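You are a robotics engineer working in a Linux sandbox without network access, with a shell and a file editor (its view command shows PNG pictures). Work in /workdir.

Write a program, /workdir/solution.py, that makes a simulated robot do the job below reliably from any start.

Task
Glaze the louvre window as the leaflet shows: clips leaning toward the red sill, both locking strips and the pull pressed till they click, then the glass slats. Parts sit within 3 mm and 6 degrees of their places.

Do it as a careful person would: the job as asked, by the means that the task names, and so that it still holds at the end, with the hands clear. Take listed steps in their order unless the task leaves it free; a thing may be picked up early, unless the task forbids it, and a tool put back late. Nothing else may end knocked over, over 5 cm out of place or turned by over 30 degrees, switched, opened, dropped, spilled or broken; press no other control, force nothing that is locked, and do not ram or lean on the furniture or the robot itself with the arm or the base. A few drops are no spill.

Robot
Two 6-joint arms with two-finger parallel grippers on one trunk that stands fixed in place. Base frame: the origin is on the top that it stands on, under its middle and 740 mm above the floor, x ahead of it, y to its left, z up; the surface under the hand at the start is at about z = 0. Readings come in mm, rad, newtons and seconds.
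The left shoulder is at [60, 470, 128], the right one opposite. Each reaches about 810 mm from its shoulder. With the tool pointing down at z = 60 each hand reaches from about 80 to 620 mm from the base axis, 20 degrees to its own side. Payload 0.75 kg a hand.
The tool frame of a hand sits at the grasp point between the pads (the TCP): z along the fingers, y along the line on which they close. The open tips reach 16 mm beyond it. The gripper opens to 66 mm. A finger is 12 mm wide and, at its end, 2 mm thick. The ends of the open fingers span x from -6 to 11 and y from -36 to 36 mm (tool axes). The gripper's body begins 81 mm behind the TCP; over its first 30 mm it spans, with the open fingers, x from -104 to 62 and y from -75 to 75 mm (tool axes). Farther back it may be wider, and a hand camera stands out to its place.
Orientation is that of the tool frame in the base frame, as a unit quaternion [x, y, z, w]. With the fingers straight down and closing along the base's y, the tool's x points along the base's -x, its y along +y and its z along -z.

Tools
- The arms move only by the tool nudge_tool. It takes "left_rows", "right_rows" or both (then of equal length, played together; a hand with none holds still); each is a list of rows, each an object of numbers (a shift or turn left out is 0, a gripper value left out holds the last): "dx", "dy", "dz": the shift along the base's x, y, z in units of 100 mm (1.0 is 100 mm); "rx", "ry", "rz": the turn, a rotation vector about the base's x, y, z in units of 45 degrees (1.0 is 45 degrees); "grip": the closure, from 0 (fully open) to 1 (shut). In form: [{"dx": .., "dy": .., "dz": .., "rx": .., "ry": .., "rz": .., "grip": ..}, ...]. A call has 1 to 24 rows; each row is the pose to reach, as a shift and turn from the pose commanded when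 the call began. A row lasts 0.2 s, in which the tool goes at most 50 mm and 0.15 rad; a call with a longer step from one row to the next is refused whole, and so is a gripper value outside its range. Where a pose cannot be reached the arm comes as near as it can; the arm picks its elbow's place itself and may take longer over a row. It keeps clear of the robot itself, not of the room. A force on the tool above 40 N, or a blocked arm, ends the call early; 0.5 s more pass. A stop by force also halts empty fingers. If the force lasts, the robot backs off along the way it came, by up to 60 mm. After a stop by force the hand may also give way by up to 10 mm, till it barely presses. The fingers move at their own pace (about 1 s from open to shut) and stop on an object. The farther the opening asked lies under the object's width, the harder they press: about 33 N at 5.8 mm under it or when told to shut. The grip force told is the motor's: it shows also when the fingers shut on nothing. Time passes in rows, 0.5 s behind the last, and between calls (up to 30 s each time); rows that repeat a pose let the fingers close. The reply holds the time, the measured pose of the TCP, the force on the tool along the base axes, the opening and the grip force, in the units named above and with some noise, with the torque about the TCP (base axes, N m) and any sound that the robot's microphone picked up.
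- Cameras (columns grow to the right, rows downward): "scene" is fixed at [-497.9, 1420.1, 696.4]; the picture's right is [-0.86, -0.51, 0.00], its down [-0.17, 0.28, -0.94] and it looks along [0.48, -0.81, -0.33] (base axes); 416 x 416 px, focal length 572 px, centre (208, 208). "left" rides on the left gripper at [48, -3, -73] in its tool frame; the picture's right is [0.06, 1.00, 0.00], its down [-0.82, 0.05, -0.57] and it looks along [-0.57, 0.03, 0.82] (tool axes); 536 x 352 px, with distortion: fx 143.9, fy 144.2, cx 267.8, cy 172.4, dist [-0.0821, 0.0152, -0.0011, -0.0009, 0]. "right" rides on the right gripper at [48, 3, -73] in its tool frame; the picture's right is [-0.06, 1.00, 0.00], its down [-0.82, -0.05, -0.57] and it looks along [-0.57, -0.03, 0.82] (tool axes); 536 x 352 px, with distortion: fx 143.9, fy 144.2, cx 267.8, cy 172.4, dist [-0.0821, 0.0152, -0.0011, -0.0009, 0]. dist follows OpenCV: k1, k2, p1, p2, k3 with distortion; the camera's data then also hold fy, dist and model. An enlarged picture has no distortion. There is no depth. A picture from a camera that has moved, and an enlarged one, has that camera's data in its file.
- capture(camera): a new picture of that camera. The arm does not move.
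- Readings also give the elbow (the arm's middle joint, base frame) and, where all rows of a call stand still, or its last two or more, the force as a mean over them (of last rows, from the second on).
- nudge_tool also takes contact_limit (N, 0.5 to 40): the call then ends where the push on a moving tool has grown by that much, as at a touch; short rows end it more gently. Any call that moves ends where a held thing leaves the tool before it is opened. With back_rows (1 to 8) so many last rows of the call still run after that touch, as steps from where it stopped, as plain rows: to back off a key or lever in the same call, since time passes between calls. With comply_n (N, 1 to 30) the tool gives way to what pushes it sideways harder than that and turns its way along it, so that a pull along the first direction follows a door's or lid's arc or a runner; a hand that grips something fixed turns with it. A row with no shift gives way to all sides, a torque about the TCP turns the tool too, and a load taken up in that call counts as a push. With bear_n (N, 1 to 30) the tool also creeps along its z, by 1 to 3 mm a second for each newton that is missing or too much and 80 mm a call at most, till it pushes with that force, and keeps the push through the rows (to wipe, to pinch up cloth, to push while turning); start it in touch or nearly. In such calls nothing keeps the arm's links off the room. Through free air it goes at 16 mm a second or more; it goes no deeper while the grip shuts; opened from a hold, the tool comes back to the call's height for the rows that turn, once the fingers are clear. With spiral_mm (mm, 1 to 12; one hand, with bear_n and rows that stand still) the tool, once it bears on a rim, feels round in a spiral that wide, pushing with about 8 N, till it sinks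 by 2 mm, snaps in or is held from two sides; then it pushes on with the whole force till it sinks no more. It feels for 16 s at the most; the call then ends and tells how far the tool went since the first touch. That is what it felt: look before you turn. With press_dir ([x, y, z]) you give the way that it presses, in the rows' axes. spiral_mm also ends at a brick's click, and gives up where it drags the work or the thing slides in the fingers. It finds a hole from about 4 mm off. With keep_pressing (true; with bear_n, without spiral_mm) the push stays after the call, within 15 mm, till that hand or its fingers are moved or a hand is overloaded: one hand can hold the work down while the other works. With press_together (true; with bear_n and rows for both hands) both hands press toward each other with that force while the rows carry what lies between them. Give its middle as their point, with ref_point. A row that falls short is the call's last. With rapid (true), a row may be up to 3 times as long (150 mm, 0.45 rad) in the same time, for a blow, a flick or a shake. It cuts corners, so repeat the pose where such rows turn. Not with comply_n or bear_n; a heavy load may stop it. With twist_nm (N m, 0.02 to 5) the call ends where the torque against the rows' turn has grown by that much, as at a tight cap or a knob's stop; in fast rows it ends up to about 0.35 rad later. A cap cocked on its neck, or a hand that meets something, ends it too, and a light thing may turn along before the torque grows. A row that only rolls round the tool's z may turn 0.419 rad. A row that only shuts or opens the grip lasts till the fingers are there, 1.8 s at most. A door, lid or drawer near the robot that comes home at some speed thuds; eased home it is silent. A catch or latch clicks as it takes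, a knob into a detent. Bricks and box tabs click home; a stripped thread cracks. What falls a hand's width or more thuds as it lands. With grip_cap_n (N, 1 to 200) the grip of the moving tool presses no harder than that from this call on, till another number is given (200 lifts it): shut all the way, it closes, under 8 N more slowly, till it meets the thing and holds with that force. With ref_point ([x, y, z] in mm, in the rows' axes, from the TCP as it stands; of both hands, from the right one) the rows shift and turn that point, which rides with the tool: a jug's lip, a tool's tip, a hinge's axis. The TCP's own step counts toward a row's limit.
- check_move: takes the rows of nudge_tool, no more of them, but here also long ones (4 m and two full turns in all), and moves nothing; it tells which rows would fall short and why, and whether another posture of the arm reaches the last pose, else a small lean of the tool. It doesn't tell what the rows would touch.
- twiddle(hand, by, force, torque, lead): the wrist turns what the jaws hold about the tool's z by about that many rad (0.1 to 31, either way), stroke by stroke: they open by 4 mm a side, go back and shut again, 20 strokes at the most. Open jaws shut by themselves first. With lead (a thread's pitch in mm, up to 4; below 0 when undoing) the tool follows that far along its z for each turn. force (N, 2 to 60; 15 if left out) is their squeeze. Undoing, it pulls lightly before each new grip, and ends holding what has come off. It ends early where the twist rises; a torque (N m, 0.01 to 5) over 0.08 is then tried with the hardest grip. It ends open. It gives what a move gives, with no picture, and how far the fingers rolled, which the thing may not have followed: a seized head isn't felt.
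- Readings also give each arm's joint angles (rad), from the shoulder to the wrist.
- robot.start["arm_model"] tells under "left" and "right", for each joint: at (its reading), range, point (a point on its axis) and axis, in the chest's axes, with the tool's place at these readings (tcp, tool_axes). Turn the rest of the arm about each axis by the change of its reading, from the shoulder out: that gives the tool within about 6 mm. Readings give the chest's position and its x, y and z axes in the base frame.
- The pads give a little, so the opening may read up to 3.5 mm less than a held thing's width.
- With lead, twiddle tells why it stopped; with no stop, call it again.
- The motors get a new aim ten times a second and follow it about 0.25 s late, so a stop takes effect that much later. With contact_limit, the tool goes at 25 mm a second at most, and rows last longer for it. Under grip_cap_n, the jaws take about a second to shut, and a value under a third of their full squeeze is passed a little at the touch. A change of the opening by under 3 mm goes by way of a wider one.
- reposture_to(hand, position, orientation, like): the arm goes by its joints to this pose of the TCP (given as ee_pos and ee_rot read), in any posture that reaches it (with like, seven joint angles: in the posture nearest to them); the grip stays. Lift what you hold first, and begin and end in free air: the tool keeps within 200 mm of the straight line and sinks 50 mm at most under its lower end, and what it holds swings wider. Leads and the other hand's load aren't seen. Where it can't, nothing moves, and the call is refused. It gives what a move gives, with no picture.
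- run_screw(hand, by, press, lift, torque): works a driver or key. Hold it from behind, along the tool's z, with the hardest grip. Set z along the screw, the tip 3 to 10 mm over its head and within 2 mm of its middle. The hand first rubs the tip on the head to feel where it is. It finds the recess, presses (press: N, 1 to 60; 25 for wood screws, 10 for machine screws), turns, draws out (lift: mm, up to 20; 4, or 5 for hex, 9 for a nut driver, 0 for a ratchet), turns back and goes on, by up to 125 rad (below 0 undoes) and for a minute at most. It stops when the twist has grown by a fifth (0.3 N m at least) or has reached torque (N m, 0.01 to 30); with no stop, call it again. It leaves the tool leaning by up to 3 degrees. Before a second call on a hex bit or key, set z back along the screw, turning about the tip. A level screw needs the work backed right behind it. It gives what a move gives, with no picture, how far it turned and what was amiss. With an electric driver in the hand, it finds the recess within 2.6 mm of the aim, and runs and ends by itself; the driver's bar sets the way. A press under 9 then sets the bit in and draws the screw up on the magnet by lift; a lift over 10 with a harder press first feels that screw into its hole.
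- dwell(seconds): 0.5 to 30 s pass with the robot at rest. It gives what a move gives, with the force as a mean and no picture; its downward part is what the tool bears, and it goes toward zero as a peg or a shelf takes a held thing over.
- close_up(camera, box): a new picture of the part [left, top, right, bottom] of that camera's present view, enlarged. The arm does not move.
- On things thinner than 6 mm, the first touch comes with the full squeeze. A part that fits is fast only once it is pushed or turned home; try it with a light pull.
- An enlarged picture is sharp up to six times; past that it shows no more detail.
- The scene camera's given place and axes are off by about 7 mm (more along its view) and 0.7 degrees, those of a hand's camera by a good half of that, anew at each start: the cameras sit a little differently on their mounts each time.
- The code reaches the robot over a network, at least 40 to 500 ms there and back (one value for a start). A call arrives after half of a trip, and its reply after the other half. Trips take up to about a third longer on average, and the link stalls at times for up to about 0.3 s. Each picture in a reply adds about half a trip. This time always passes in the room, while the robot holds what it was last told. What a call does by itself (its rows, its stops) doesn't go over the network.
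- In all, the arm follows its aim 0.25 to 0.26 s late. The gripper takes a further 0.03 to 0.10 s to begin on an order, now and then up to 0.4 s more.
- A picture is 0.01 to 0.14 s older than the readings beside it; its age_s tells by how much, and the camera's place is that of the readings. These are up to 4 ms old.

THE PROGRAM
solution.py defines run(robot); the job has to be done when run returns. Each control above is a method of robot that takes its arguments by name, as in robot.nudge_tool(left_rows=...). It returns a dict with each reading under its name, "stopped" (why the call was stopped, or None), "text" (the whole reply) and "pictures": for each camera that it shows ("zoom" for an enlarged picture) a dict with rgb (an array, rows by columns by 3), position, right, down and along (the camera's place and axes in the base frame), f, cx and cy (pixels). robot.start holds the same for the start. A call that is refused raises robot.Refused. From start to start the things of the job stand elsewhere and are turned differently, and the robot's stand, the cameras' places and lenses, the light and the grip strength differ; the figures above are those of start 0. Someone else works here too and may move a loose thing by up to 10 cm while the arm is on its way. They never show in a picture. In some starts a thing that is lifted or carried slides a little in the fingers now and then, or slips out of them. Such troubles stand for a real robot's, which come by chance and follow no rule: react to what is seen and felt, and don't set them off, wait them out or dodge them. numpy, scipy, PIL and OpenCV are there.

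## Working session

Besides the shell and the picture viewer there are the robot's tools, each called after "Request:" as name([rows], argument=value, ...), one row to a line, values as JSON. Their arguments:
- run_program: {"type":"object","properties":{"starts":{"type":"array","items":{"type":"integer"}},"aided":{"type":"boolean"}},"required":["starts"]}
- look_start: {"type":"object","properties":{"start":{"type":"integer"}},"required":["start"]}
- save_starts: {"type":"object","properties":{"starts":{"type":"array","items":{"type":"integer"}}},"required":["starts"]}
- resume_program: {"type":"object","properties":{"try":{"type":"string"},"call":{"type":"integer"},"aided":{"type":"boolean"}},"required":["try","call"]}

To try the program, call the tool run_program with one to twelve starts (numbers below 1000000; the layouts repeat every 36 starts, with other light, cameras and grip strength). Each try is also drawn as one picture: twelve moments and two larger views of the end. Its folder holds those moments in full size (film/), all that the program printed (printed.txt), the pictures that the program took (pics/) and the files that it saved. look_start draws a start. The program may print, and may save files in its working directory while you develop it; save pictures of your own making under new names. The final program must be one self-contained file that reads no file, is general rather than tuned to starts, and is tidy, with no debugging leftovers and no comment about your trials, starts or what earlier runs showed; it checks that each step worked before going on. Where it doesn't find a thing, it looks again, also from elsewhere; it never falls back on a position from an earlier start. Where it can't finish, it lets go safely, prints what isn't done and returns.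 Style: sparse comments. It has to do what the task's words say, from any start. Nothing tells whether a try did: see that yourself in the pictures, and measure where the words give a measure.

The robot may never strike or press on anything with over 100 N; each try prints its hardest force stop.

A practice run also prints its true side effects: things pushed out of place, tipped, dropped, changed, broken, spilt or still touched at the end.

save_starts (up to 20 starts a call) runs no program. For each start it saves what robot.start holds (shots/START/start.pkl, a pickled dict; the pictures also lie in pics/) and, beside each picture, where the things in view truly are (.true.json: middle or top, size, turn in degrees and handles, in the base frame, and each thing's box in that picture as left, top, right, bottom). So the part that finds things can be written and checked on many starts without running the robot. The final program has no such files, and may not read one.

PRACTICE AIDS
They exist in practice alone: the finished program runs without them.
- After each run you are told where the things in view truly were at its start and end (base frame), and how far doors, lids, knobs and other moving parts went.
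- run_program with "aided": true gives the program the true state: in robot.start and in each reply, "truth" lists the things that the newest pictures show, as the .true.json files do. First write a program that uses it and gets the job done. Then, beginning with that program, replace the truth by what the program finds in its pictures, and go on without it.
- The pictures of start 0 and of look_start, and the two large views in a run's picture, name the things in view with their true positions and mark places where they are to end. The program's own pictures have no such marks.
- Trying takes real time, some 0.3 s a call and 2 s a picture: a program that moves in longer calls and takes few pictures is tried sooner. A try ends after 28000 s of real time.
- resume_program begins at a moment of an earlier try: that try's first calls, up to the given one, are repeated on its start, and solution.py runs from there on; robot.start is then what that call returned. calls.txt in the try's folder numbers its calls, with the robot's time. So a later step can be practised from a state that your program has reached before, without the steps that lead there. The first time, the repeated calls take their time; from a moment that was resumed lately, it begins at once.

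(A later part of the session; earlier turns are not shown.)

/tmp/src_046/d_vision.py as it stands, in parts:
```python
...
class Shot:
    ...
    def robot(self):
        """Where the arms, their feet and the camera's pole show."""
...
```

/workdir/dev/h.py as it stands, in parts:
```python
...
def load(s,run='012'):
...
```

```bash
cd /workdir && python3 - <<'E'
import glob, json, cv2, numpy as np
calls=[l.split() for l in open('runs/048_start253/calls.txt') if l[0].isdigit()]
cl=[c for c in calls if c[3]=='close_up']
fs=sorted(glob.glob('runs/048_start253/pics/*_zoom.png'))
print(len(cl),len(fs), fs[:3], sorted(glob.glob('runs/048_start253/pics/*'))[:8])
out=[]
for f,c in zip(fs,cl):
    if 330<float(c[1])<375:
        j=json.load(open(f[:-4]+'.json')); im=cv2.imread(f)
        print(f,c,np.round(j['position']),np.round(j['along'],2))
        cv2.putText(im,f[-12:]+' '+c[1],(4,14),0,.5,(0,255,255)); out.append(im)
while len(out)%3: out.append(out[0]*0)
cv2.imwrite('v/a.png',np.vstack([np.hstack(out[i:i+3]) for i in range(0,len(out),3)]))
E
cat src/e_arm.py
```

```text
297 297 ['runs/048_start253/pics/004_zoom.png', 'runs/048_start253/pics/007_zoom.png', 'runs/048_start253/pics/010_zoom.png'] ['runs/048_start253/pics/000_left.json', 'runs/048_start253/pics/000_left.png', 'runs/048_start253/pics/000_right.json', 'runs/048_start253/pics/000_right.png', 'runs/048_start253/pics/000_scene.json', 'runs/048_start253/pics/000_scene.png', 'runs/048_start253/pics/004_zoom.json', 'runs/048_start253/pics/004_zoom.png']
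runs/048_start253/pics/167_zoom.png ['136', '332.8', 's', 'close_up'] [  85. -271.  160.] [-0.51 -0.11 -0.85]
runs/048_start253/pics/169_zoom.png ['138', '337.1', 's', 'close_up'] [ -28. -294.  153.] [ 0.41  0.05 -0.91]
runs/048_start253/pics/171_zoom.png ['140', '342.5', 's', 'close_up'] [  85. -313.  148.] [ 0.02  0.13 -0.99]
runs/048_start253/pics/184_zoom.png ['152', '365.7', 's', 'close_up'] [-104. -196.  294.] [-0.14  0.07 -0.99]
runs/048_start253/pics/187_zoom.png ['154', '371.6', 's', 'close_up'] [ 138. -131.  318.] [-0.72 -0.01 -0.7 ]


# ---------------------------------------------------------------- the arms

# How far a joint trails its command: fixed, by its load, by friction, and by friction under load.
LAG = np.array([(0, 0, -5.7, 0), (0, 2.8, -3, -1.2), (0, 2.9, -2, -1.3),
                (0, 11, -2.7, -2.5), (0, 4, -1.7, -2.5), (0, 0, -5.3, 0)]) * 1e-3
LAG_DOUBT = np.array([(1, 0, 1.5, 0), (1.5, .4, 1.5, .3), (2, .6, 2, .4),
                      (1, 2, 1, 1), (1, 1.5, 1, 1), (1, 0, 1.5, 0)])[..., None] ** 2 * np.eye(4) * 1e-6
LINK_BALLS = ((1, (0, 0, 0), 60), (1, (0, 0, 100), 35), (1, (0, 0, 160), 35), (1, (0, 0, 220), 40),
              (1, (20, 0, 285), 60), (2, (0, 0, 0), 55), (2, (0, 0, 60), 35), (2, (0, 0, 110), 30),
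              (2, (0, 0, 160), 36), (2, (0, 0, 205), 38), (2, (0, 0, 255), 40), (2, (0, 0, 300), 42))
OPEN = 66.


class Arm:
    """One arm: its readings, its calibration and its motion."""

    def __init__(self, rig, name):
        self.rig, self.name, self.side = rig, name, 1 if name == 'left' else -1
        along = unit([-.5735, .034 * self.side, .8182])
        down = unit(np.cross(along, [.0595 * self.side, 1, 0]))
        self.given_mount = pose(np.c_[np.cross(down, along), down, along], [47.7, -2.8 * self.side, -73.1])
        self.mount = self.given_mount
        self.errors = np.zeros(23)
        self.lag, self.lag_doubt = LAG, LAG_DOUBT
        self.camera_offsets = []
        self.aim = self.held = self.planned = self.table = self.way_out = None
        self.update()
        self.sighted = self.q

    @property
    def other(self):
        return self.rig.arms[self.side > 0]

    @property
    def width(self):
        return self.rig.reading[self.name + '_gripper_width']

    @property
    def push(self):
        return self.rig.reading[self.name + '_force'][2]

    def update(self):
        """Joint values, made finer by the reading of the tool's pose."""
        reading, s = self.rig.reading, self.side
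        q = np.array(reading[self.name + '_joint angles'])[[0, 1, 3, 4, 5, 6]] * [-s, 1, 1, -s, 1, -s]
        T = pose(Rotation.from_quat(reading[self.name + '_ee_rot']).as_matrix(), reading[self.name + '_ee_pos'])
        F, J, weight = forward(s, q), jacobian(s, q), spread(.1, .06) ** -2
        miss = np.r_[T[:3, 3] - F[:3, 3], untwist(T @ inv(F))[3:]]
        self.q = q + np.linalg.solve(J.T * weight @ J + np.eye(6) * 4e6, J.T @ (weight * miss))

    def corrections(self, q, errors):
        """Joint offsets and flex, and the pose error of the arm's foot."""
        flex = np.r_[0, errors[6:11]] if errors.ndim == 1 else np.c_[np.zeros(len(errors)), errors[:, 6:11]]
        foot = pose(p=shoulder(self.side))
        return errors[..., :6] + flex * gravity(self.side, q), foot @ twist(errors[..., 11:17]) @ inv(foot)

    def tool(self, q=None, errors=None):
        """True pose of the tool at these joint readings."""
        q = self.q if q is None else q
        errors = self.errors if errors is None else errors
        offsets, foot = self.corrections(q, errors)
        return foot @ forward(self.side, q + offsets) @ twist(errors[..., 17:])

    def eye(self):
        return (self.tool() @ self.mount)[:3, 3]

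    def solve(self, T):
        """Joint readings at which the tool truly has this pose."""
        q = inverse(self.side, inv(self.corrections(self.q, self.errors)[1]) @ T @ inv(twist(self.errors[17:])))
        return q - self.corrections(q, self.errors)[0]

    def balls(self, q, width=None, held=None):
        hand = hand_balls(self.width if width is None else width)
        if held:
            part, grip = held
            hand = np.r_[hand, np.c_[apply(grip, part.balls[:, :3]), part.balls[:, 3]]]
        links = chain(self.side, q + self.errors[:6])
        centres = [apply(links[..., k, :, :], [at]) for k, at, _ in LINK_BALLS]
        centres.append(apply(self.tool(q), hand[:, :3]))
        return np.concatenate(centres, -2), np.r_[[r for *_, r in LINK_BALLS], hand[:, 3]]

    def room(self, q, bodies, width=None, held=None, alone=False):
        """Gap (up to 30 mm) to the bodies and, counted short, to the other arm; negative out of reach."""
        centres, radii = self.balls(q, width, held)
        gap = clearance(centres[..., 4:, :], radii[4:], bodies + FIXTURES)
        first = len(LINK_BALLS)
        gap = np.minimum(gap, ball_gap(centres[..., :5, :], radii[:5], centres[..., first - 1:, :], radii[first - 1:]))
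        if not alone:
            gap = np.minimum(gap, .6 * ball_gap(centres, radii, *self.other.balls(self.other.q, held=self.other.held)))
        return np.where(slack(q) > 0, gap, -99)

    def sync(self):
        """Make the commanded pose known again by naming it outright."""
        aim = self.aim_for(self.q, np.zeros(6))
        T = forward(self.side, aim)
        self.rig.call('reposture_to', hand=self.name, position=T[:3, 3].tolist(),
                      orientation=Rotation.from_matrix(T[:3, :3]).as_quat().tolist())
        self.aim = aim

    def loads(self, q, way):
        torque = gravity(self.side, q, self.held[0].mass if self.held else 0)
        return np.stack(np.broadcast_arrays(1., torque, way, way * abs(torque)), -1)

    def aim_for(self, q, way):
        """Command that makes up for sag and for friction in joints that move this way."""
        return q - (self.loads(q, way) * self.lag).sum(-1)

    def play(self, aims, opening=None, **options):
        """Command these joint values, one to a row."""
        rows = [self.aim]
        for aim in aims:
            a, b = forward(self.side, np.array([rows[-1], aim]))
            n = int(max(norm(a[:3, 3] - b[:3, 3]) / 47, angle(a, b) / 8.2)) + 1
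            rows += list(np.linspace(rows[-1], aim, n + 1)[1:])
        rows = np.array(rows[1:])
        grip = {} if opening is None else {'grip': float(np.clip(1 - opening / OPEN, 0, 1))}
        while len(rows):
            start, T = forward(self.side, self.aim), forward(self.side, rows[:24])
            T = T[:np.r_[angle(T, start) > 160, True].argmax()]
            steps = np.c_[(T[:, :3, 3] - start[:3, 3]) / 100, untwist(T @ inv(start))[:, 3:] / (np.pi / 4)]
            steps = [dict(zip(('dx', 'dy', 'dz', 'rx', 'ry', 'rz'), step), **grip) for step in steps.tolist()]
            reply = self.rig.call('nudge_tool', **{self.name + '_rows': steps}, **options)
            self.aim, rows = rows[len(T) - 1], rows[len(T):]
            if reply['stopped'] or 'out of reach' in reply['text']:
                self.sync()
                self.other.sync()
                raise Trouble(f"the {self.name} arm stopped: {reply['stopped'] or 'out of reach'}")

    def follow(self, path, pace=1., opening=None):
        """Run along a joint path, easing in and out of each leg."""
        aims = []
        for a, b in zip(path, path[1:]):
            T = forward(self.side, np.linspace(a, b, 30))
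            length = np.r_[0, np.maximum(norm(np.diff(T[:, :3, 3], axis=0), axis=1) / 45,
                                         angle(T[1:], T[:-1]) / 7.8).cumsum()] / pace + np.arange(30) * 1e-6
            ease = min(1., length[-1] / 2)
            marks = np.r_[ease * .5, np.linspace(ease, length[-1] - ease, int(length[-1] - 2 * ease) + 2)[1:],
                          length[-1] - ease * .3, length[-1]][-2 if length[-1] < .7 else 0:]
            share = np.interp(marks, length, np.linspace(0, 1, 30))
            aims += list(self.aim_for(a + share[:, None] * (b - a), np.clip((b - a) / .004, -1, 1)))
        self.play(aims + aims[-1:], opening)
        self.learn(b, np.clip((b - a) / .004, -1, 1))

    def glide(self, *targets, step=4., opening=None, free=True):
        """Move in straight lines through these poses of the tool; in free air, learn from the miss."""
        q, here, aims = self.q, self.tool(), []
        for T in targets:
            change = untwist(inv(here) @ T)
            n = int(max(norm(change[:3]), 120 * norm(change[3:])) / step) + 1
            path = np.r_[[q], self.solve(here @ twist(np.linspace(0, 1, n + 1)[1:, None] * change))]
            if slack(path[1:]).min() < -.06 or abs(np.diff(path, axis=0)).max() > .4:
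                raise Trouble(f'the {self.name} arm does not reach')
            ways = np.clip(np.diff(path, axis=0) * n / .0015, -1, 1)
            aims += list(self.aim_for(path[1:], ways))
            q, here = path[-1], T
        self.play(aims + aims[-1:], opening)
        if free:
            self.learn(q, ways[-1])

    def learn(self, q, way):
        miss, loads = self.q - q, self.loads(q, way)
        cross = (self.lag_doubt @ loads[..., None])[..., 0]
        gain = cross * ((abs(way) > .99) * (abs(miss) < .02) / ((cross * loads).sum(1) + 1e-5))[:, None]
        self.lag = self.lag + gain * miss[:, None]
        self.lag_doubt = self.lag_doubt - gain[:, :, None] * cross[:, None] + .005 * LAG_DOUBT

    def settle(self, T, points, tolerance, tries=4):
        """Glide to a pose, and again until these points of the tool are near enough to their places."""
        for _ in range(tries):
            self.glide(T)
            if norm(apply(self.tool(), points) - apply(T, points), axis=-1).max() < tolerance:
                break

    def back_off(self):
        """Leave close quarters by the way that was noted for it."""
        T, self.way_out = self.way_out, None
        if T is not None:
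            self.glide(T, step=7, free=False)

    def fingers(self, opening):
        self.play([self.aim] * 2, opening)

    def route(self, goal, bodies):
        """A collision-free joint path, by way of one or two other postures if need be."""
        def room(q):
            return self.room(np.clip(q, LOWEST + 1e-3, HIGHEST - 1e-3), bodies, held=self.held)

        if slack(goal) < -.06:
            raise Trouble(f'the {self.name} arm does not reach')
        ends = np.array([self.q, goal])
        allowed = np.minimum(room(ends) - 1.5, 18)

        def free(a, b):
            n = int(abs(b - a) @ [40, 40, 35, 15, 20, 8]) + 3
            q = np.linspace(a, b, n)[1:-1]
            away = (abs(q[:, None] - ends) @ [400, 400, 350, 150, 200, 80])
            need = np.minimum((allowed + .08 * away).min(1), 18)
            return all((room(q[k::4]) > need[k::4]).all() for k in range(min(4, len(q))))

        if free(*ends):
            return list(ends)
        tools = self.tool(ends)
        near = [self.solve(shift(z=up) @ tools @ shift(z=-back))
                for up, back in ((40, 0), (0, 50), (90, 0), (50, 50), (160, 0), (110, 70), (240, 0))]
        vias = np.r_[np.concatenate(near), [self.rest(), (near[4][0] + near[4][1]) / 2]]
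        for attempt in range(3):
            if attempt:
                extra = ends[0] + RNG.random((40, 1)) * (ends[1] - ends[0]) + RNG.normal(size=(40, 6)) * .3 * attempt
                vias = np.r_[vias, extra - [0, .25, .1, 0, 0, 0]]
            vias = vias[(room(vias) > 12) & (slack(vias) > 0)]
            checked = {}

            def leg(i, j):
                if (i, j) not in checked:
                    checked[i, j] = free(nodes[i], nodes[j])
                return checked[i, j]

            nodes = np.r_[ends, vias]
            cost = (abs(nodes[:, None] - nodes) * [2, 2, 2, 1, 1, 1]).max(-1) + .3
            options = [(0, i, 1) for i in range(2, len(nodes))]
            options += [(0, i, j, 1) for i, j in product(range(2, len(nodes)), repeat=2) if i != j]
            for option in sorted(options, key=lambda o: cost[o[:-1], o[1:]].sum()):
                if len(checked) > 150:
                    break
                if leg(*option[:2]) and leg(*option[-2:]) and leg(*option[1:3]):
                    return list(nodes[list(option)])
        raise Trouble(f'no free path for the {self.name} arm')

    def go(self, q, bodies, opening=None):
        self.way_out = None
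        self.follow(self.route(q, bodies), .6 if self.held and self.held[0].mass > .1 else 1, opening)

    def facing(self, eye, target, roll, slant=7):
        """Joint values that put the camera at eye and the target above the fingertips in its picture."""
        ahead = unit(np.subtract(target, eye))
        side = unit(np.cross(ahead, -rz(roll)[..., :3, 0]))
        T = pose(np.stack([np.cross(side, ahead), side, ahead], -1), eye) @ ry(slant)
        return self.solve(T @ shift(*-self.mount[:3, 3]))

    def viewpoint(self, points, distance, bodies, dislike, hiding):
        """A free posture that shows the points from about this far; dislike rates directions to the eye."""
        target, n = points.mean(0), 4000
        toward = unit(RNG.normal(size=(n, 3)))
        toward[:, 2] = abs(toward[:, 2])
        far = np.exp(abs(RNG.normal(size=n)) * .5)
        eyes = target + toward * (distance * far)[:, None]
        q = self.facing(eyes, target, RNG.uniform(0, 360, n), RNG.uniform(0, 20, n))
        cost = dislike(toward) + 1.5 * np.log(far) + .25 * (abs(q - self.q) * [2, 2, 2, 1, 1, 1]).max(1)
        order, best = np.flatnonzero(slack(q) > .04), []
        order = order[np.argsort(cost[order])]
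        for first in range(0, len(order), 60):
            if len(best) < 40:
                k = order[first:first + 60]
                best += list(k[self.room(q[k], bodies) > 20])
        if not best:
            raise Trouble(f'the {self.name} camera has no viewpoint')
        centres, radii = self.other.balls(self.other.q)
        for k in best:
            tool = self.tool(q[k])
            seen = apply(inv(tool @ self.mount), points)
            hidden = (abs(seen[:, :2]) > seen[:, 2:] * (1.4, 1.15)).any(1)
            for solid, T in hiding + [(hand_solid(round(OPEN)), tool)]:
                hidden |= solid.hides(apply(inv(T), points), apply(inv(T), eyes[k]))
            ray, offset = unit(eyes[k] - points), centres[:, None] - points
            along = np.clip((offset * ray).sum(2), 0, norm(eyes[k] - target))
            hidden |= (norm(offset - along[..., None] * ray, axis=2) < radii[:, None]).any(0)
            cost[k] += 5 * hidden.mean()
        return q[min(best, key=lambda k: cost[k])]

    def rest(self, turn=.1):
        return np.array([turn * self.side, -.55, 1.75, 0, 1.6, 0])
```

View /workdir/v/a.png

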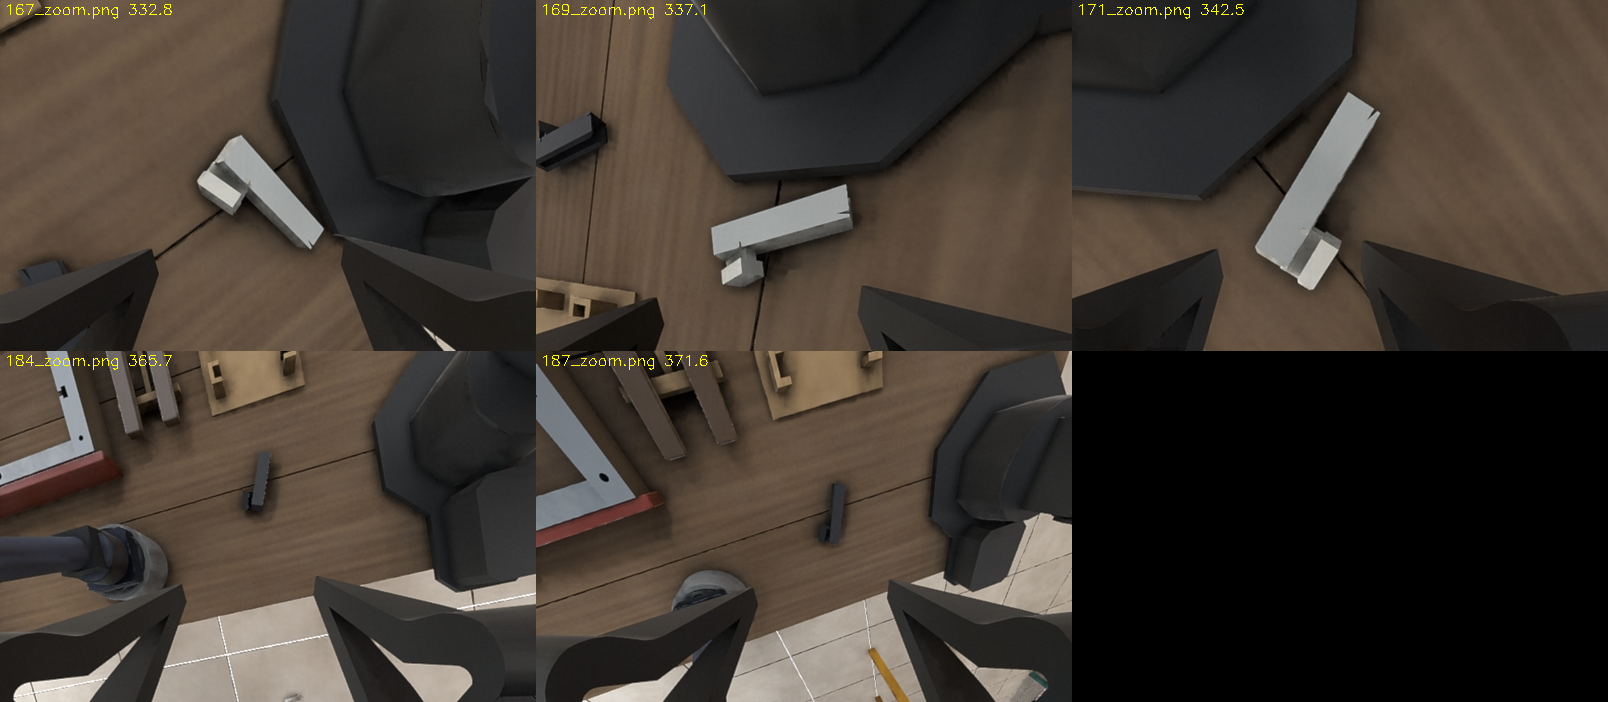

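```bash
cd /workdir && cat src/g_plan.py; cat src/x_dev.py src/x_full.py src/x_res.py mkres.sh mk.sh
```

```text
# ---------------------------------------------------------------- choosing how to hold a part

PICK_PLAY, PLACE_PLAY = 13, 7
HANDOVER_COST = 4.
DIP = 5


def rate(arm, tools, widths, bodies, least=2.5):
    """Cost of working through each row of tool poses; infinite where the arm cannot."""
    cost = np.full(len(tools), np.inf)
    k = np.flatnonzero(tools[:, 0, 2, 2] < -.35)
    q = arm.solve(tools[k])
    limits = slack(q).min(1)
    smooth = (limits > .03) & (abs(np.diff(q, axis=1)).max((1, 2), initial=0) < .9)
    for width in np.unique(widths[k[smooth]]):
        use = smooth & (widths[k] == width)
        gap = arm.room(q[use], bodies, width, alone=True).min(1)
        strain = ramp(limits[use], .3, .03) ** 2 + 8 * ramp(q[use, :, 2].min(1), .9, LOWEST[2]) ** 2
        cost[k[use]] = np.where(gap > least, (np.maximum(9 - gap, 0) / 5.3) ** 2 + strain, np.inf)
    return cost


def picking(arm, tools, openings, bodies, least=2.5):
    """Cost of taking a part up with each of these poses of the tool."""
    rows = np.stack([tools, tools @ shift(z=-15), tools @ shift(z=-STANDOFF), shift(z=50) @ tools], 1)
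    return rate(arm, rows, openings, bodies, least)


def repeats(kind, grips, tried):
    """Extra cost of grips that are like those already tried."""
    marks, cost = PAD - np.array([(0, 0, 0), (0, 0, 30)]), np.zeros(len(grips))
    for grip in tried:
        gaps = norm(apply(inv(grips), marks) - apply(inv(grip @ kind.turns), marks)[:, None], axis=-1)
        cost += 1.5 * np.exp(-(gaps.max(-1).min(0) / 12) ** 2)
    return cost


def snatching(arms, kind, T, bodies, tried):
    """Arm, grip, width and opening for getting a part out of a tight spot in any way."""
    grips = (kind.grips @ inv(kind.turns)[:, None]).reshape(-1, 4, 4)
    widths, costs = np.tile(kind.widths, len(kind.turns)), np.tile(kind.costs, len(kind.turns))
    if kind.spine:
        grips, widths, costs = map(np.concatenate, zip((grips, widths, costs), kind.rough_grips(T)))
    costs, options = costs + repeats(kind, grips, tried), []
    for arm, play in product(arms, (12, 7)):
        total = picking(arm, T @ inv(grips), widths + play, bodies, -2) + costs - play / 5
        k = total.argmin()
        options.append((total[k], arm, grips[k], widths[k], widths[k] + play))
    cost, *choice = min(options, key=lambda option: option[0])
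    LOG('   snatch %.1f' % cost, choice[0].name, apply(inv(choice[1]), PAD).round(), (T @ inv(choice[1]))[:3, 2], *choice[2:])
    if cost == np.inf:
        raise Trouble(f'no hand gets at the {kind.name}')
    return choice


def dipped(end, x, degrees, y=0, swing=0):
    """A slat's change of pose about the lower corner of one end, which is moved outward by x."""
    corner = np.array([116 * end, 0, -45])
    return shift(x * end, y) @ shift(*corner) @ rz(swing) @ ry(degrees * end) @ shift(*-corner)


def overreach(grips):
    """How far the fingertips stand out under a strip, where they would land on the jamb."""
    return -apply(inv(grips), box((-1.5, 8.4), (-10.5, 10.5), (16,)))[..., 2].min(-1)


def placing(arm, kind, grips, widths, goal, bodies, least):
    """Cost [turn, grip] of setting the part into its place."""
    stages = [shift(z=up) for up in (1.5, kind.travel, kind.travel + 35, kind.aloft)]
    if kind is SLAT:
        stages[1:3] = [shift(z=kind.travel) @ dipped(end, -5, DIP) for end in (-1, 1)]
    tools, *above = [((goal @ stage @ kind.turns)[:, None] @ inv(grips)).reshape(-1, 4, 4) for stage in stages]
    rows = np.stack([tools, *above, tools @ shift(z=10 - kind.standoff)], 1)
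    cost = rate(arm, rows, np.tile(widths + PLACE_PLAY, len(kind.turns)), bodies, least)
    lean = np.degrees(np.arccos(np.clip(-tools[:, :3, 2] @ goal[:3, 2], -1, 1)))
    tips = apply(inv(tools), apply(goal, kind.tips.mean(0)))
    cost += (lean / 40) ** 2 + (norm(tips[:, :2] - PAD[:2], axis=1) / 40) ** 2 + .4 * (tips[:, 0] < PAD[0] - 5)
    cost = cost.reshape(len(kind.turns), -1)
    if kind is SLAT:  # held far from its middle, it would swivel
        return cost + 6 * ramp(abs(apply(inv(grips), PAD)[:, 0]), 30, 50)
    return np.where((kind is STRIP) & (overreach(grips) > 2), np.inf, cost)


def passing(kind, grips, widths, takers, leeway):
    """For each grip, the cost of going on with the best of the other hand's grips, and that grip."""
    costs, chosen = np.full(len(grips), np.inf), [None] * len(grips)
    hands = np.array([hand_balls(width + PLACE_PLAY) for width in widths])
    centres = apply(inv(grips), hands[..., :3])
    for cost, grip, width in takers:
        hand = np.r_[hand_balls(width + 4)[:24], hand_balls(width + PICK_PLAY + 4)]
        for turned in grip @ kind.turns[::1 + len(kind.turns) // 9]:
            apart = np.degrees(np.arccos(np.clip(grips[:, 2, :3] @ turned[2, :3], -1, 1)))
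            total = cost + HANDOVER_COST + ((apart - 130) / 70) ** 2
            k = np.flatnonzero((apart > 68 - 3 * leeway) & (total < costs))
            gap = ball_gap(centres[k], hands[0, :, 3], apply(inv(turned), hand[:, :3]), hand[:, 3])
            total = total[k] + np.where(gap > 4 - leeway, 1.5 * ramp(gap, 10, 4), np.inf)
            for i, value in zip(k, total):
                if value < costs[i]:
                    costs[i], chosen[i] = value, (turned, width)
    return costs, chosen


class Plan:
    """What it costs each arm to bring a part to its place from a given grip, with up to two hand-overs."""

    def __init__(self, arms, kind, goal, bodies, tried):
        self.arms, self.kind, self.goal, self.bodies, self.leeway = arms, kind, goal, bodies, 0
        self.costs = kind.costs + repeats(kind, kind.grips, tried)
        for self.least in (-2, -6, -12):
            self.known = {}
            if sum(len(self.takers(arm, 0)) for arm in arms) > 3:
                break

    def takers(self, arm, hops):
        kind = self.kind
        if (arm, hops) not in self.known:
            costs = self.onward(arm, kind.grips, kind.widths, hops)[0] + self.costs
            best = np.argsort(costs)[:40]
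            self.known[arm, hops] = [(costs[k], kind.grips[k], kind.widths[k]) for k in best if costs[k] < np.inf]
        return self.known[arm, hops]

    def onward(self, arm, grips, widths, hops):
        if hops:
            return passing(self.kind, grips, widths, self.takers(arm.other, hops - 1), self.leeway)
        costs = placing(arm, self.kind, grips, widths, self.goal, self.bodies, self.least - self.leeway)
        return costs.min(0), self.kind.turns[costs.argmin(0)]

    def first(self, T, bodies):
        """Cost, arm, grip, width and opening for taking up a part that lies at T."""
        kind, best = self.kind, (np.inf,)
        tools = ((T @ kind.turns)[:, None] @ inv(kind.grips)).reshape(-1, 4, 4)
        for play, extra in ((PICK_PLAY, 0), (8, 1.5)):
            for arm in self.arms:
                picks = picking(arm, tools, np.tile(kind.widths + play, len(kind.turns)), bodies)
                picks = picks.reshape(len(kind.turns), -1) + self.costs + extra
                k = np.flatnonzero(picks.min(0) < np.inf)
                for hops in range(3):
                    if len(k) and picks.min() + hops * HANDOVER_COST < best[0]:
                        costs = picks.min(0)[k] + self.onward(arm, kind.grips[k], kind.widths[k], hops)[0]
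                        g = k[costs.argmin()]
                        if costs.min() < best[0]:
                            grip = kind.grips[g] @ inv(kind.turns[picks[:, g].argmin()])
                            best = costs.min(), arm, grip, kind.widths[g], kind.widths[g] + play
        return best


def meeting(giver, taker_grip, width, bodies):
    """A posture of the giver from which the other hand can take the part."""
    (kind, grip), taker, n = giver.held, giver.other, 4000
    R = Rotation.from_quat(RNG.normal(size=(n, 4))).as_matrix()
    T = pose(R, RNG.uniform((200, -150, 130), (450, 150, 260), (n, 3))) @ shift(*-kind.centre)
    tools, taking = T @ inv(grip), T @ inv(taker_grip)
    give = giver.solve(np.stack([tools, tools @ shift(z=-kind.standoff)], 1))
    take = taker.solve(np.stack([taking, taking @ shift(z=-kind.standoff)], 1))
    limits = np.minimum(slack(give), slack(take)).min(1)
    jump = np.maximum(abs(np.diff(give, axis=1)), abs(np.diff(take, axis=1))).max((1, 2))
    cost = np.where(limits > .08, 3 * ramp(limits, .45, .08) + 2 * jump + T[:, 2, 3] / 150, np.inf)
    for hand in (tools, taking):
        lever = apply(T, kind.centre) - apply(hand, PAD)
        cost += .2 * kind.mass * norm(lever[:, :2], axis=1) + .7 * hand[:, 2, 2]
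    for k in np.argsort(cost)[:60]:
        if cost[k] < np.inf and min(giver.room(give[k], bodies, held=giver.held, alone=True).min(),
                                    taker.room(take[k], bodies, width + PICK_PLAY, alone=True).min()) > 20:
            return give[k, 0]
    raise Trouble(f'the hands cannot meet to pass the {kind.name}')

import pickle, io, json, os, time
KINDS={k.name:k for k in (WHITE,BLACK,STRIP,PULL,SLAT)}
SOLIDS={n:v for n,v in list(globals().items()) if isinstance(v,Solid)}
SOLIDS.update({k.name:k.solid for k in KINDS.values()})
class Spy:
    def __init__(s,robot,n=0):
        s.robot,s.n,s.start,s.Refused,s.texts=robot,n,robot.start,robot.Refused,[]
    def __getattr__(s,tool):
        def f(**k):
            r=getattr(s.robot,tool)(**k); s.n+=1; s.last=r
            t=r.get('text','')
            extra=[l for l in t.split('\n') if l.strip() and not l.startswith(('left_','right_','time_s','chest','left joints allow','right joints allow','stops so far'))]
            if tool!='close_up' and (r.get('stopped') or extra): LOG('   #%d %s | %s | %s'%(s.n,tool,r.get('stopped'),' '.join(extra)[:300]))
            return r
        return f
LOGF=[None]
def LOG(*a):
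    if LOGF[0] is None: LOGF[0]=open('log.txt','a')
    print(*a,file=LOGF[0],flush=True)
Shot.__getstate__=lambda s: dict(s.__dict__,cache={})
class _P(pickle.Pickler):
    def persistent_id(s,o):
        if isinstance(o,Kind): return ('k',o.name)
        if isinstance(o,Spy): return ('r',0)
        if isinstance(o,type) and o.__name__ in ('Job','Scene','Rig','Arm','Shot','Part','Solid','Plan'): return ('c',o.__name__)
        if isinstance(o,Solid):
            for n,v in SOLIDS.items():
                if v is o: return ('s',n)
class _U(pickle.Unpickler):
    robot=None
    def persistent_load(s,p): return KINDS[p[1]] if p[0]=='k' else SOLIDS[p[1]] if p[0]=='s' else globals()[p[1]] if p[0]=='c' else s.robot
    def find_class(s,m,n): return globals()[n] if n in ('Job','Scene','Rig','Arm','Shot','Part','Solid','Plan') else super().find_class(m,n)
def dump(o,f):
    with open(f,'wb') as h: _P(h,4).dump(o)
def undump(f,robot=None):
    u=_U(open(f,'rb')); u.robot=robot; return u.load()
np.set_printoptions(precision=2,suppress=True,linewidth=190)
def D6(A,B):
    d=untwist(inv(A)@B); return np.r_[d[:3],np.degrees(d[3:])]
def guesses(kind,c): return shift(*c)@pose(Rotation.random(2500,1).as_matrix())@shift(*-kind.centre)
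MOVES=[]; PICS=[]
_learn=Arm.learn
def learn(s,q,way):
    MOVES.append((s.name,q,way,s.q,s.aim,s.held and s.held[0].mass)); _learn(s,q,way)
Arm.learn=learn
def mark(job,name):
    dump((job,job.rig.robot.n),name+'.pkl'); LOG('== mark',name,'call',job.rig.robot.n)
def resume(robot,f):
    spy=Spy(robot); job,spy.n=undump(f,spy); return job
def keep(tag,shot,bodies):
    s=copy(shot); s.rgb=cv2.imencode('.jpg',np.uint8(s.rgb),[1,95])[1]; s.cache={}
    PICS.append((tag,s,[(FRAME if nameof(b)=='?' else b,T.copy()) for b,T in bodies]))
def finish():
    dump(PICS,'pics.pkl'); dump(MOVES,'moves.pkl')
def pics(run):
    P=undump(f'/workdir/runs/{run}/pics.pkl')
    for _,s,_ in P:
        if s.rgb.ndim<3: s.rgb=cv2.imdecode(s.rgb,1)
    return P
def nameof(solid): return next((n for n,v in SOLIDS.items() if v is solid),'?')
import sys as _sys
def spy_on():
    global fit
    _fit=fit
    def fit(solid,T,shots,prior,*a,**k):
        r=_fit(solid,T,shots,prior,*a,**k); who=_sys._getframe(1).f_code.co_name
        if who in ('approach','check_grip','sight'):
            if who!='sight' or len(PICS): 
                if who!='sight': LOG('   fit',who,nameof(solid),'q %.2f'%r[1],'d',apply(r[0],solid.middle)-apply(T,solid.middle),D6(T,r[0])[3:],'pic',len(PICS))
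                if who!='sight' or r[1]<.62:
                    for s in shots: keep('%s %.2f'%(who,r[1]),s,[(solid,r[0])])
        return r
    _sight=Rig.sight
    def sight(s,shot,*a,**k):
        ok=_sight(s,shot,*a,**k)
        if len(PICS): LOG('   sight',shot.arm.name,bool(ok),'%.2f'%s.last[0],s.last[1]*[1,1,1,57,57,57])
        return ok
    Rig.sight=sight
    _glide=Arm.glide
    def glide(s,*T,**k):
        _glide(s,*T,**k); r=s.rig.reading
        LOG('   #%d'%s.rig.robot.n,s.name[0],_sys._getframe(1).f_code.co_name,'w%.1f'%s.width,'z%.1f'%apply(s.tool(),PAD)[2],'miss',(apply(s.tool(),PAD)-apply(T[-1],PAD)).round(1),D6(T[-1],s.tool())[3:].round(1),'F',np.array(r[s.name+'_force']).round())
    Arm.glide=glide
    def init(s,*a): Exception.__init__(s,*a); LOG('!! ',*a)
    Trouble.__init__=init
    def wrap(name):
        f=getattr(Job,name)
        def g(s,*a,**k):
            LOG('>',name,'#%d t%.0f cpu%.0f'%(s.rig.robot.n,s.rig.reading['time_s'],time.process_time()),*[x.name if isinstance(x,(Arm,Kind)) else (x.kind.name,x.T[:3,3].round().tolist()) if isinstance(x,Part) else x for x in a if isinstance(x,(Arm,Part,Kind,int))])
            try: return f(s,*a,**k)
            except Trouble: raise
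            except Exception:
                import traceback; LOG('!! EXC',traceback.format_exc()); raise
        setattr(Job,name,g)
    for name in ('pick','hand_over','insert','fill','recover','search','locate','lay_down','finish','press','watch','inspect','take_stock','bring','lock'):
        if hasattr(Job,name): wrap(name)
def checkpoints():
    _fill=Job.fill
    def fill(s,k):
        mark(s,'k%d'%k); return _fill(s,k)
    Job.fill=fill
_run=run
def run(robot):
    spy_on(); checkpoints()
    try: _run(Spy(robot))
    finally:
        import resource
        LOG('cpu',time.process_time(),'mem',resource.getrusage(0).ru_maxrss//1000); finish()
def run(robot):
    spy_on(); checkpoints()
    job=resume(robot,'/workdir/runs/RUN/kFROM.pkl')
    try:
        for k in range(FROM,TO): job.fill(k)
        job.finish(); print('done',job.rig.clicks)
    finally:
        LOG('cpu',time.process_time()); finish()
#!/bin/bash
cd /workdir; sed "s/RUN/$1/; s/FROM/$2/g; s/TO)/$3)/" src/x_res.py > src/x_tmp.py; ./mk.sh x_tmp.py; grep "== mark k$2 " runs/$1/log.txt
#!/bin/bash
cd /workdir
export LC_ALL=C
if [ -z "$1" ]; then cat src/[a-w]*_*.py | grep -vE '^\s*(LOG\(|self\.last = )' > solution.py; else cat src/[a-w]*_*.py src/x_dev.py src/$1 > solution.py; fi
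python3 -m py_compile solution.py && wc -l solution.py
```

```bash
cd /workdir
cat > solution.py <<'E'
def run(robot):
    print(robot.start['stopped'])
    print(robot.start['text'])
E
sed -n '/^class Chart/,/^def /p' src/d_vision.py src/dz_find.py; sed -n '/^class Kind/,/^def clip_kind/p' src/c_kinds.py; sed -n '/^class Rig/,$p' src/f_rig.py
```

```text
class Chart:
    """A level grid over the table, filled from shots wherever no known body is in the way."""

    def __init__(self, shots, cell, bodies=(), robot=True):
        self.shots, self.cell, self.levels = shots, cell, {}
        self.xy = np.stack(np.meshgrid(np.arange(-60., 780, cell), np.arange(-700., 660, cell)), -1)
        self.masks = [np.uint8(shot.free() * ~shot.silhouette(bodies, 2) * ~(shot.robot() & robot)) for shot in shots]

    def of(self, tint, z):
        """A colour class at this height; steep views count most."""
        if z not in self.levels:
            points = np.float32(np.dstack([self.xy, np.full(self.xy.shape[:2], z)]))
            self.levels = {z: []}
            for shot, mask in zip(self.shots, self.masks):
                uv = np.float32(shot.project(points.reshape(-1, 3)).reshape(self.xy.shape))
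                steep = np.float32(unit(shot.camera[:3, 3] - points)[..., 2])
                self.levels[z].append((uv, lookup(mask, uv) * steep ** 4 * (steep > .42)))
        total = sum(lookup(shot.tint(tint), uv) * weight for shot, (uv, weight) in zip(self.shots, self.levels[z]))
        return total / (sum(weight for _, weight in self.levels[z]) + 1e-3)

    def match(self, layers, reach, yaws, allowed=1):
        """Best score and pose for (image, pattern) layers; a pattern is a function of x and y."""
        n = int(reach / self.cell)
        x, y = np.meshgrid(*[np.arange(-n, n + 1) * self.cell] * 2)
        results = []
        for a in np.radians(yaws):
            u, v = x * np.cos(a) + y * np.sin(a), y * np.cos(a) - x * np.sin(a)
            scores = allowed * sum(cv2.filter2D(np.float32(image), -1, np.float32(pattern(u, v)),
                                                borderType=cv2.BORDER_CONSTANT) for image, pattern in layers)
            results.append((scores.max(), shift(*self.xy.reshape(-1, 2)[scores.argmax()]) @ spin(2, a)))
        return max(results, key=lambda result: result[0])

    def spot(self, image, solid, allowed, ring=12):
        """Best score and pose for the solid's plan, filled in the image and with nothing round it."""
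        def pattern(x, y):
            gap = np.min([np.maximum(abs(x - (a + A) / 2) - (A - a) / 2, abs(y - (b + B) / 2) - (B - b) / 2)
                          for (a, b, _), (A, B, _) in ((piece.min(0), piece.max(0)) for piece in solid.pieces)], 0)
            return share(gap < 0) - share(abs(gap - 3 - ring / 2) < ring / 2)

        return self.match([(image, pattern)], solid.radius + ring + 6, np.arange(0, 180, 400 / solid.radius), allowed)

    def within(self, reach, point):
        return norm(self.xy - point[:2], axis=2) < reach

    def table(self, margin):
        """1 within the table's outline, less a margin."""
        wood = cv2.morphologyEx(np.uint8(self.of('wood', 0) > .5), cv2.MORPH_OPEN, np.ones((7, 7), np.uint8))
        inside = np.zeros_like(wood)
        if wood.any():
            cv2.fillConvexPoly(inside, cv2.convexHull(cv2.findNonZero(wood)), 1)
        return cv2.erode(inside, np.ones((2 * int(margin / self.cell) + 1,) * 2, np.uint8))


def share(mask):
class Kind:
    """A sort of part: its shape, its symmetries, the ways to hold it, and the tips that enter first.

    A bar-like part has a spine: its axes, its half length and its cross section. seat is how it
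    settles in its place. A part that clicks has buttons: the spots on which to press it.
    """

    def __init__(self, name, solid, mass, grips, turns, tips, travel, spine=None, seat=np.eye(4), buttons=(),
                 standoff=STANDOFF):
        self.name, self.solid, self.mass, self.turns = name, solid, mass, np.array(turns)
        self.tips, self.travel, self.long = np.array(tips, float), travel, len(tips) > 1
        self.spine, self.seat, self.buttons = spine, seat, buttons
        self.standoff, self.aloft = standoff, max(travel + 40, 80)
        cloud = RNG.uniform(solid.low, solid.high, (12000, 3))
        cloud = cloud[solid.distance(cloud) < 0]
        self.centre = cloud.mean(0)
        centres = [cloud[0]]
        gaps = norm(cloud - cloud[0], axis=1)
        while gaps.max() > 7 and len(centres) < 45:
            centres.append(cloud[gaps.argmax()])
            gaps = np.minimum(gaps, norm(cloud - centres[-1], axis=1))
        self.balls = np.c_[centres, np.full(len(centres), gaps.max() * .6)]
        self.grips, self.widths, self.costs = self.usable(*map(np.array, zip(*grips)))
        self.views = unit(RNG.normal(size=(300, 3)))
        self.patches, self.areas = [], []
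        for axes in axes_along(self.views):
            cells = np.round(cloud @ axes[:3, :2] / (solid.radius / 20)) @ [1, 1000]
            filled = np.sort(np.unique(cells, return_index=True)[1])
            self.patches.append(cloud[np.resize(RNG.permutation(filled), 130)])
            self.areas.append(len(filled))
        self.patches, self.areas = np.float32(self.patches), np.array(self.areas) / np.mean(self.areas)

    def usable(self, grips, widths, costs):
        """Those of the grips in which the open hand is clear of the part."""
        keep = np.zeros(len(grips), bool)
        for width in np.unique(widths):
            balls, k = hand_balls(width + 8), widths == width
            keep[k] = clearance(apply(inv(grips[k]), balls[:, :3]), balls[:, 3], [(self.solid, np.eye(4))], -999) > 1
        return grips[keep], widths[keep], costs[keep]

    def rough_grips(self, T, n=20000):
        """Random pinches from above across the spine of a part at T; it turns square as the fingers shut."""
        axes, half, section = self.spine
        roll, along, shallow, skew = RNG.uniform((0, -1, 0, -.8), (2 * np.pi, 1, 3, .8), (n, 4)).T
        grips = (shift(*PAD) @ shift(z=shallow) @ spin(2, skew) @ ry(RNG.uniform(0, 360, n)) @ spin(2, roll)
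                 @ shift(z=half * along) @ inv(axes))
        widths = abs(np.c_[np.sin(roll), np.cos(roll)]) @ section
        costs = (widths - min(section)) / 8 + shallow / 6 + along ** 2 / 2 + 2 * abs(grips[:, 2, :3] @ axes[:3, 2]) ** 4
        widths = np.round(widths / np.cos(skew) + 12 * abs(np.tan(skew)))
        k = (T @ inv(grips))[:, 2, 2] < -.5
        return self.usable(grips[k], widths[k], (costs + 4 * skew ** 2)[k])

    def pinched(self, grip, width):
        """Whether the part, in this grip, lies between the pads and is about as wide as they are apart."""
        between = self.solid.distance(apply(inv(grip), [PAD]))[0] < 8
        return between and (not self.spine or abs(abs(grip @ self.spine[0])[1, :2] @ self.spine[2] - width) < 6)

    def apart(self, A, B):
        """How far (mm) the part's corners lie apart in two poses, symmetries aside."""
        corners = box(*zip(self.solid.low, self.solid.high))
        return norm(apply(A @ self.turns, corners) - apply(B, corners), axis=-1).max(-1).min()

    def nearest(self, A, B):
        """The one of a pose's symmetric twins that is turned least from another pose."""
        return A @ self.turns[angle(A @ self.turns, B).argmin()]

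    def doubt(self, mm, degrees):
        return spread(mm, degrees) * (1, 1, 1, 1, 1, 1 if len(self.turns) < 9 else 1e-3)


def clip_kind(colour, s):
class Rig:
    """The robot, with a Kalman filter over the arms' errors and the places of the frame and the tray."""

    def __init__(self, robot):
        self.robot, self.reading = robot, robot.start
        self.arms = [Arm(self, 'left'), Arm(self, 'right')]
        self.cov, self.marks, self.clicks = None, [np.eye(4), np.eye(4)], 0
        self.lens = {name: {k: v for k, v in picture.items() if k != 'rgb'}
                     for name, picture in robot.start['pictures'].items()}

    def ask(self, tool, **arguments):
        try:
            reply = getattr(self.robot, tool)(**arguments)
        except self.robot.Refused as refusal:
            raise Trouble(f'{tool} was refused: {refusal}') from None
        heard = ' '.join(re.findall('heard:.*', reply['text']))
        self.clicks += heard.count('snap') + heard.count('click') - heard.count('pop')
        return reply

    def call(self, tool, **arguments):
        self.reading = self.ask(tool, **arguments)
        for arm in self.arms:
            arm.update()
        return self.reading

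    def snap(self, arm, points=None, margin=8):
        """A picture of the wide view, or enlarged to hold these points."""
        window = WIDE_BOX
        if points is not None:
            seen, lens = apply(inv(arm.tool() @ arm.mount), points), self.lens[arm.name]
            xy = np.clip(seen[:, :2] / np.maximum(seen[:, 2:], 1), -1.5, 1.5)
            r2 = (xy * xy).sum(1, keepdims=True)
            uv = xy * (1 + r2 * (lens['dist'][0] + r2 * lens['dist'][1])) * lens['f'] + (lens['cx'], lens['cy'])
            half = np.clip(np.ptp(uv, axis=0) / 2 + margin, (40, 26), (200, 130))
            middle = np.clip((uv.min(0) + uv.max(0)) / 2, half, (536, 352) - half)
            window = np.r_[middle - half, middle + half].round(1)
        picture = self.ask('close_up', camera=arm.name, box=[float(v) for v in window])['pictures']['zoom']
        return self.shot(arm, picture)

    def shot(self, arm, picture):
        R = Rotation.from_matrix(np.c_[picture['right'], picture['down'], picture['along']]).as_matrix()
        T = pose(R, picture['position']) @ inv(arm.given_mount)
        arm.camera_offsets.append(T[:3, 3] - forward(arm.side, arm.q)[:3, 3])
        arm.q = inverse(arm.side, shift(*-np.median(arm.camera_offsets, 0)) @ T)
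        return Shot(arm, picture, arm.q)

    @property
    def frame(self):
        return self.marks[0]

    def doubt(self, mm, degrees, anew=None, mark=0):
        k = slice(46 + 3 * mark, 49 + 3 * mark)
        if anew is not None:
            self.marks[mark] = anew
            self.cov[k], self.cov[:, k] = 0, 0
        self.cov[k, k] += np.diag([mm, mm, np.radians(degrees)]) ** 2

    def sight(self, shot, solid=FRAME, bodies=(), guess=None, least=SIGHTED):
        """Fit the frame or the tray in a shot and learn from it; gives the quality, or 0 if it was not there."""
        arm, mark = shot.arm, int(solid is TRAY)
        first, place = 0 if arm.side > 0 else 23, self.marks[mark]
        own, rest = np.r_[first:first + 23, 46 + 3 * mark:49 + 3 * mark], slice(first + 17, first + 23)
        kept = np.exp(-abs(shot.q - arm.sighted) @ [3, 3, 3, 1.5, 1.5, 1])
        arm.sighted = shot.q
        arm.errors[17:] *= kept
        self.cov[rest] *= kept
        self.cov[:, rest] *= kept
        self.cov[rest, rest] += np.diag(ARM_ERRORS[17:] ** 2 * (1.02 - kept ** 2))
        shot.place()
        before = shot.camera

        def moved(T, change):
            return shift(change[..., 0], change[..., 1]) @ T @ spin(2, change[..., 2])

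        def view(change):
            """How the thing would seem moved, about the camera, after this change of state."""
            camera = arm.tool(shot.q, arm.errors + change[..., :23]) @ arm.mount
            return untwist(inv(camera) @ moved(place, change[..., 23:]) @ inv(place) @ before)

        H = view(np.eye(26) * 1e-5).T / 1e-5
        cross = self.cov[:, own] @ H.T
        expected = H @ cross[own]
        if guess is None:
            T, quality, left = fit(solid, place, [shot], expected, before, bodies=bodies)
        else:
            guess = fit(FRAME_FACE, guess, [shot], spread((8, 8, 12), 2.5), tint='top', bodies=bodies, starts=100)[0]
            T, quality, left = fit(solid, guess, [shot], spread(3, .6), bodies=bodies)
            left = adjoint(inv(before) @ guess @ shift(*solid.middle), left)
        measured, change = untwist(inv(before) @ T @ inv(place) @ before), np.zeros(len(self.cov))
        self.last = quality, measured, expected + left
        if quality < least or measured @ np.linalg.solve(expected + left, measured) > 45:
            return 0
        gain = cross @ np.linalg.inv(expected if guess is None else expected + left)
        for _ in range(4):
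            change = gain @ (measured - view(change[own]) + H @ change[own])
        self.cov -= gain @ (expected - left if guess is None else expected + left) @ gain.T
        for k, each in enumerate(self.arms):
            each.errors = each.errors + change[23 * k:23 * k + 23]
        self.marks = [moved(T, step) for T, step in zip(self.marks, change[46:].reshape(2, 3))]
        shot.place()
        return quality

    def calibrate(self, shots):
        """Camera mounts, the arms' errors and the frame's place from the first pictures."""
        self.cov = np.diag(np.r_[ARM_ERRORS, ARM_ERRORS, np.ones(6)] ** 2)
        for arm in self.arms:
            own = [shot for shot in shots if shot.arm is arm]
            if len(own) < 3:
                raise Trouble(f'the {arm.name} arm could not look round')
            arm.table, arm.errors = table_colour(own), np.zeros(23)
            arm.mount, quality = find_mount(arm, own)
            if quality < .5:
                arm.mount = arm.given_mount
                raise Trouble(f'the {arm.name} camera does not make out its fingers')
        for shot in shots:
            shot.place()
        score, frame = max((spot_frame([shot]) for shot in shots), key=lambda found: found[0])
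        if score < .45:
            raise Trouble('the frame is not in sight')
        self.doubt(40, 8, frame)
        yaws = np.degrees(np.arctan2(frame[1, 0], frame[0, 0])) + np.arange(-12, 13, 4)
        spotted = sorted(((*spot_frame([shot], yaws), shot) for shot in shots), key=lambda found: -found[0])
        used = []
        for score, guess, shot in spotted:
            before = shot.camera
            shot.place()
            guess = shot.camera @ inv(before) @ guess
            if score > .3 and norm(guess[:3, 3] - self.frame[:3, 3]) < 110 and self.sight(shot, guess=guess):
                used.append(shot)
        used += [shot for shot in shots if used and shot not in used and self.sight(shot)]
        if min(sum(shot.arm is arm for shot in used) for arm in self.arms) < 2:
            raise Trouble('the frame was not made out well enough')
```

Request:
resume_program(try="048_start253", call=146)

```text
start 253: the program ran to its end; ended at 358 s after 0 calls; force stops 0; side effects: louvre white1 on the floor; picture: runs/049_start253/film.png
truly, at the start (base frame, mm): louvre window frame middle [278.0, 143.0, 20.0], turned -89.0 degrees; slat clip middle [60.0, -332.0, 11.0], turned -72.0 degrees; slat clip middle [494.0, -221.0, 11.0], turned 92.0 degrees; slat clip middle [322.0, -196.0, 27.0], turned 108.0 degrees; slat clip middle [547.0, -296.0, 11.0], turned 96.0 degrees; slat clip middle [69.0, -206.0, 11.0], turned 69.0 degrees; slat clip middle [270.0, -409.0, 11.0], turned -73.0 degrees; glass slat middle [205.0, 465.0, 51.0], turned -90.0 degrees; glass slat middle [265.0, 465.0, 51.0], turned -90.0 degrees; glass slat middle [325.0, 465.0, 51.0], turned -90.0 degrees; locking strip middle [305.0, -58.0, 16.0], turned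 -90.0 degrees; locking strip middle [305.0, -112.0, 16.0], turned -90.0 degrees; brass pull middle [469.0, 16.0, 18.0], turned -87.0 degrees; leaflet middle [626.0, 172.0, 133.0], turned -90.0 degrees
truly, at the end (base frame, mm): louvre window frame middle [278.0, 143.0, 20.0], turned -89.0 degrees; slat clip middle [211.0, 260.0, 52.0], turned -89.0 degrees; slat clip middle [286.0, 261.0, 52.0], turned -89.0 degrees; slat clip middle [547.0, -296.0, 11.0], turned 96.0 degrees; slat clip middle [69.0, -206.0, 11.0], turned 69.0 degrees; slat clip middle [270.0, -409.0, 11.0], turned -73.0 degrees; glass slat middle [205.0, 465.0, 51.0], turned -90.0 degrees; glass slat middle [265.0, 465.0, 51.0], turned -90.0 degrees; glass slat middle [325.0, 465.0, 51.0], turned -90.0 degrees; locking strip middle [305.0, -58.0, 16.0], turned -90.0 degrees; locking strip middle [305.0, -112.0, 16.0], turned -90.0 degrees; brass pull middle [469.0, 16.0, 18.0], turned -87.0 degrees
stopped in row 20 (right hand): the held thing left the tool; the commanded pose is now the measured one
time_s: 357.5
left_ee_pos: [298.7, 495.1, 338.2]
left_ee_rot: [-0.053, 0.983, 0.009, 0.176]
left_force: [2.5, 0.1, 4.4]
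left_torque: [-0.01, 0.16, -0.06]
left_gripper_width: 22.1
left_gripper_force: 0.1
left_joint angles: [-0.106, -0.555, 0.0, 1.747, 0.002, 1.599, 0.002]
left_elbow: [-46.9, 458.9, 413.9]
right_ee_pos: [6.6, -193.4, 172.6]
right_ee_rot: [0.96, -0.206, 0.174, 0.078]
right_force: [1.1, -0.9, -5.2]
right_torque: [0.04, 0.05, 0.07]
right_gripper_width: 0.0
right_gripper_force: 25.2
right_joint angles: [1.911, -0.035, 0.0, 1.848, -0.213, 1.648, -0.791]
right_elbow: [44.0, -424.0, 430.0]
right joints allow a turn about the tool's z of: [3.84, -2.269]
chest position: [0.2, -0.1, 128.0]
chest axes: [[1.0, 0.0, 0.0], [0.0, 1.0, 0.0], [0.0, 0.0, 1.0]]
heard: thud, thud
stopped in row 20 (right hand): the held thing left the tool; the commanded pose is now the measured one
```

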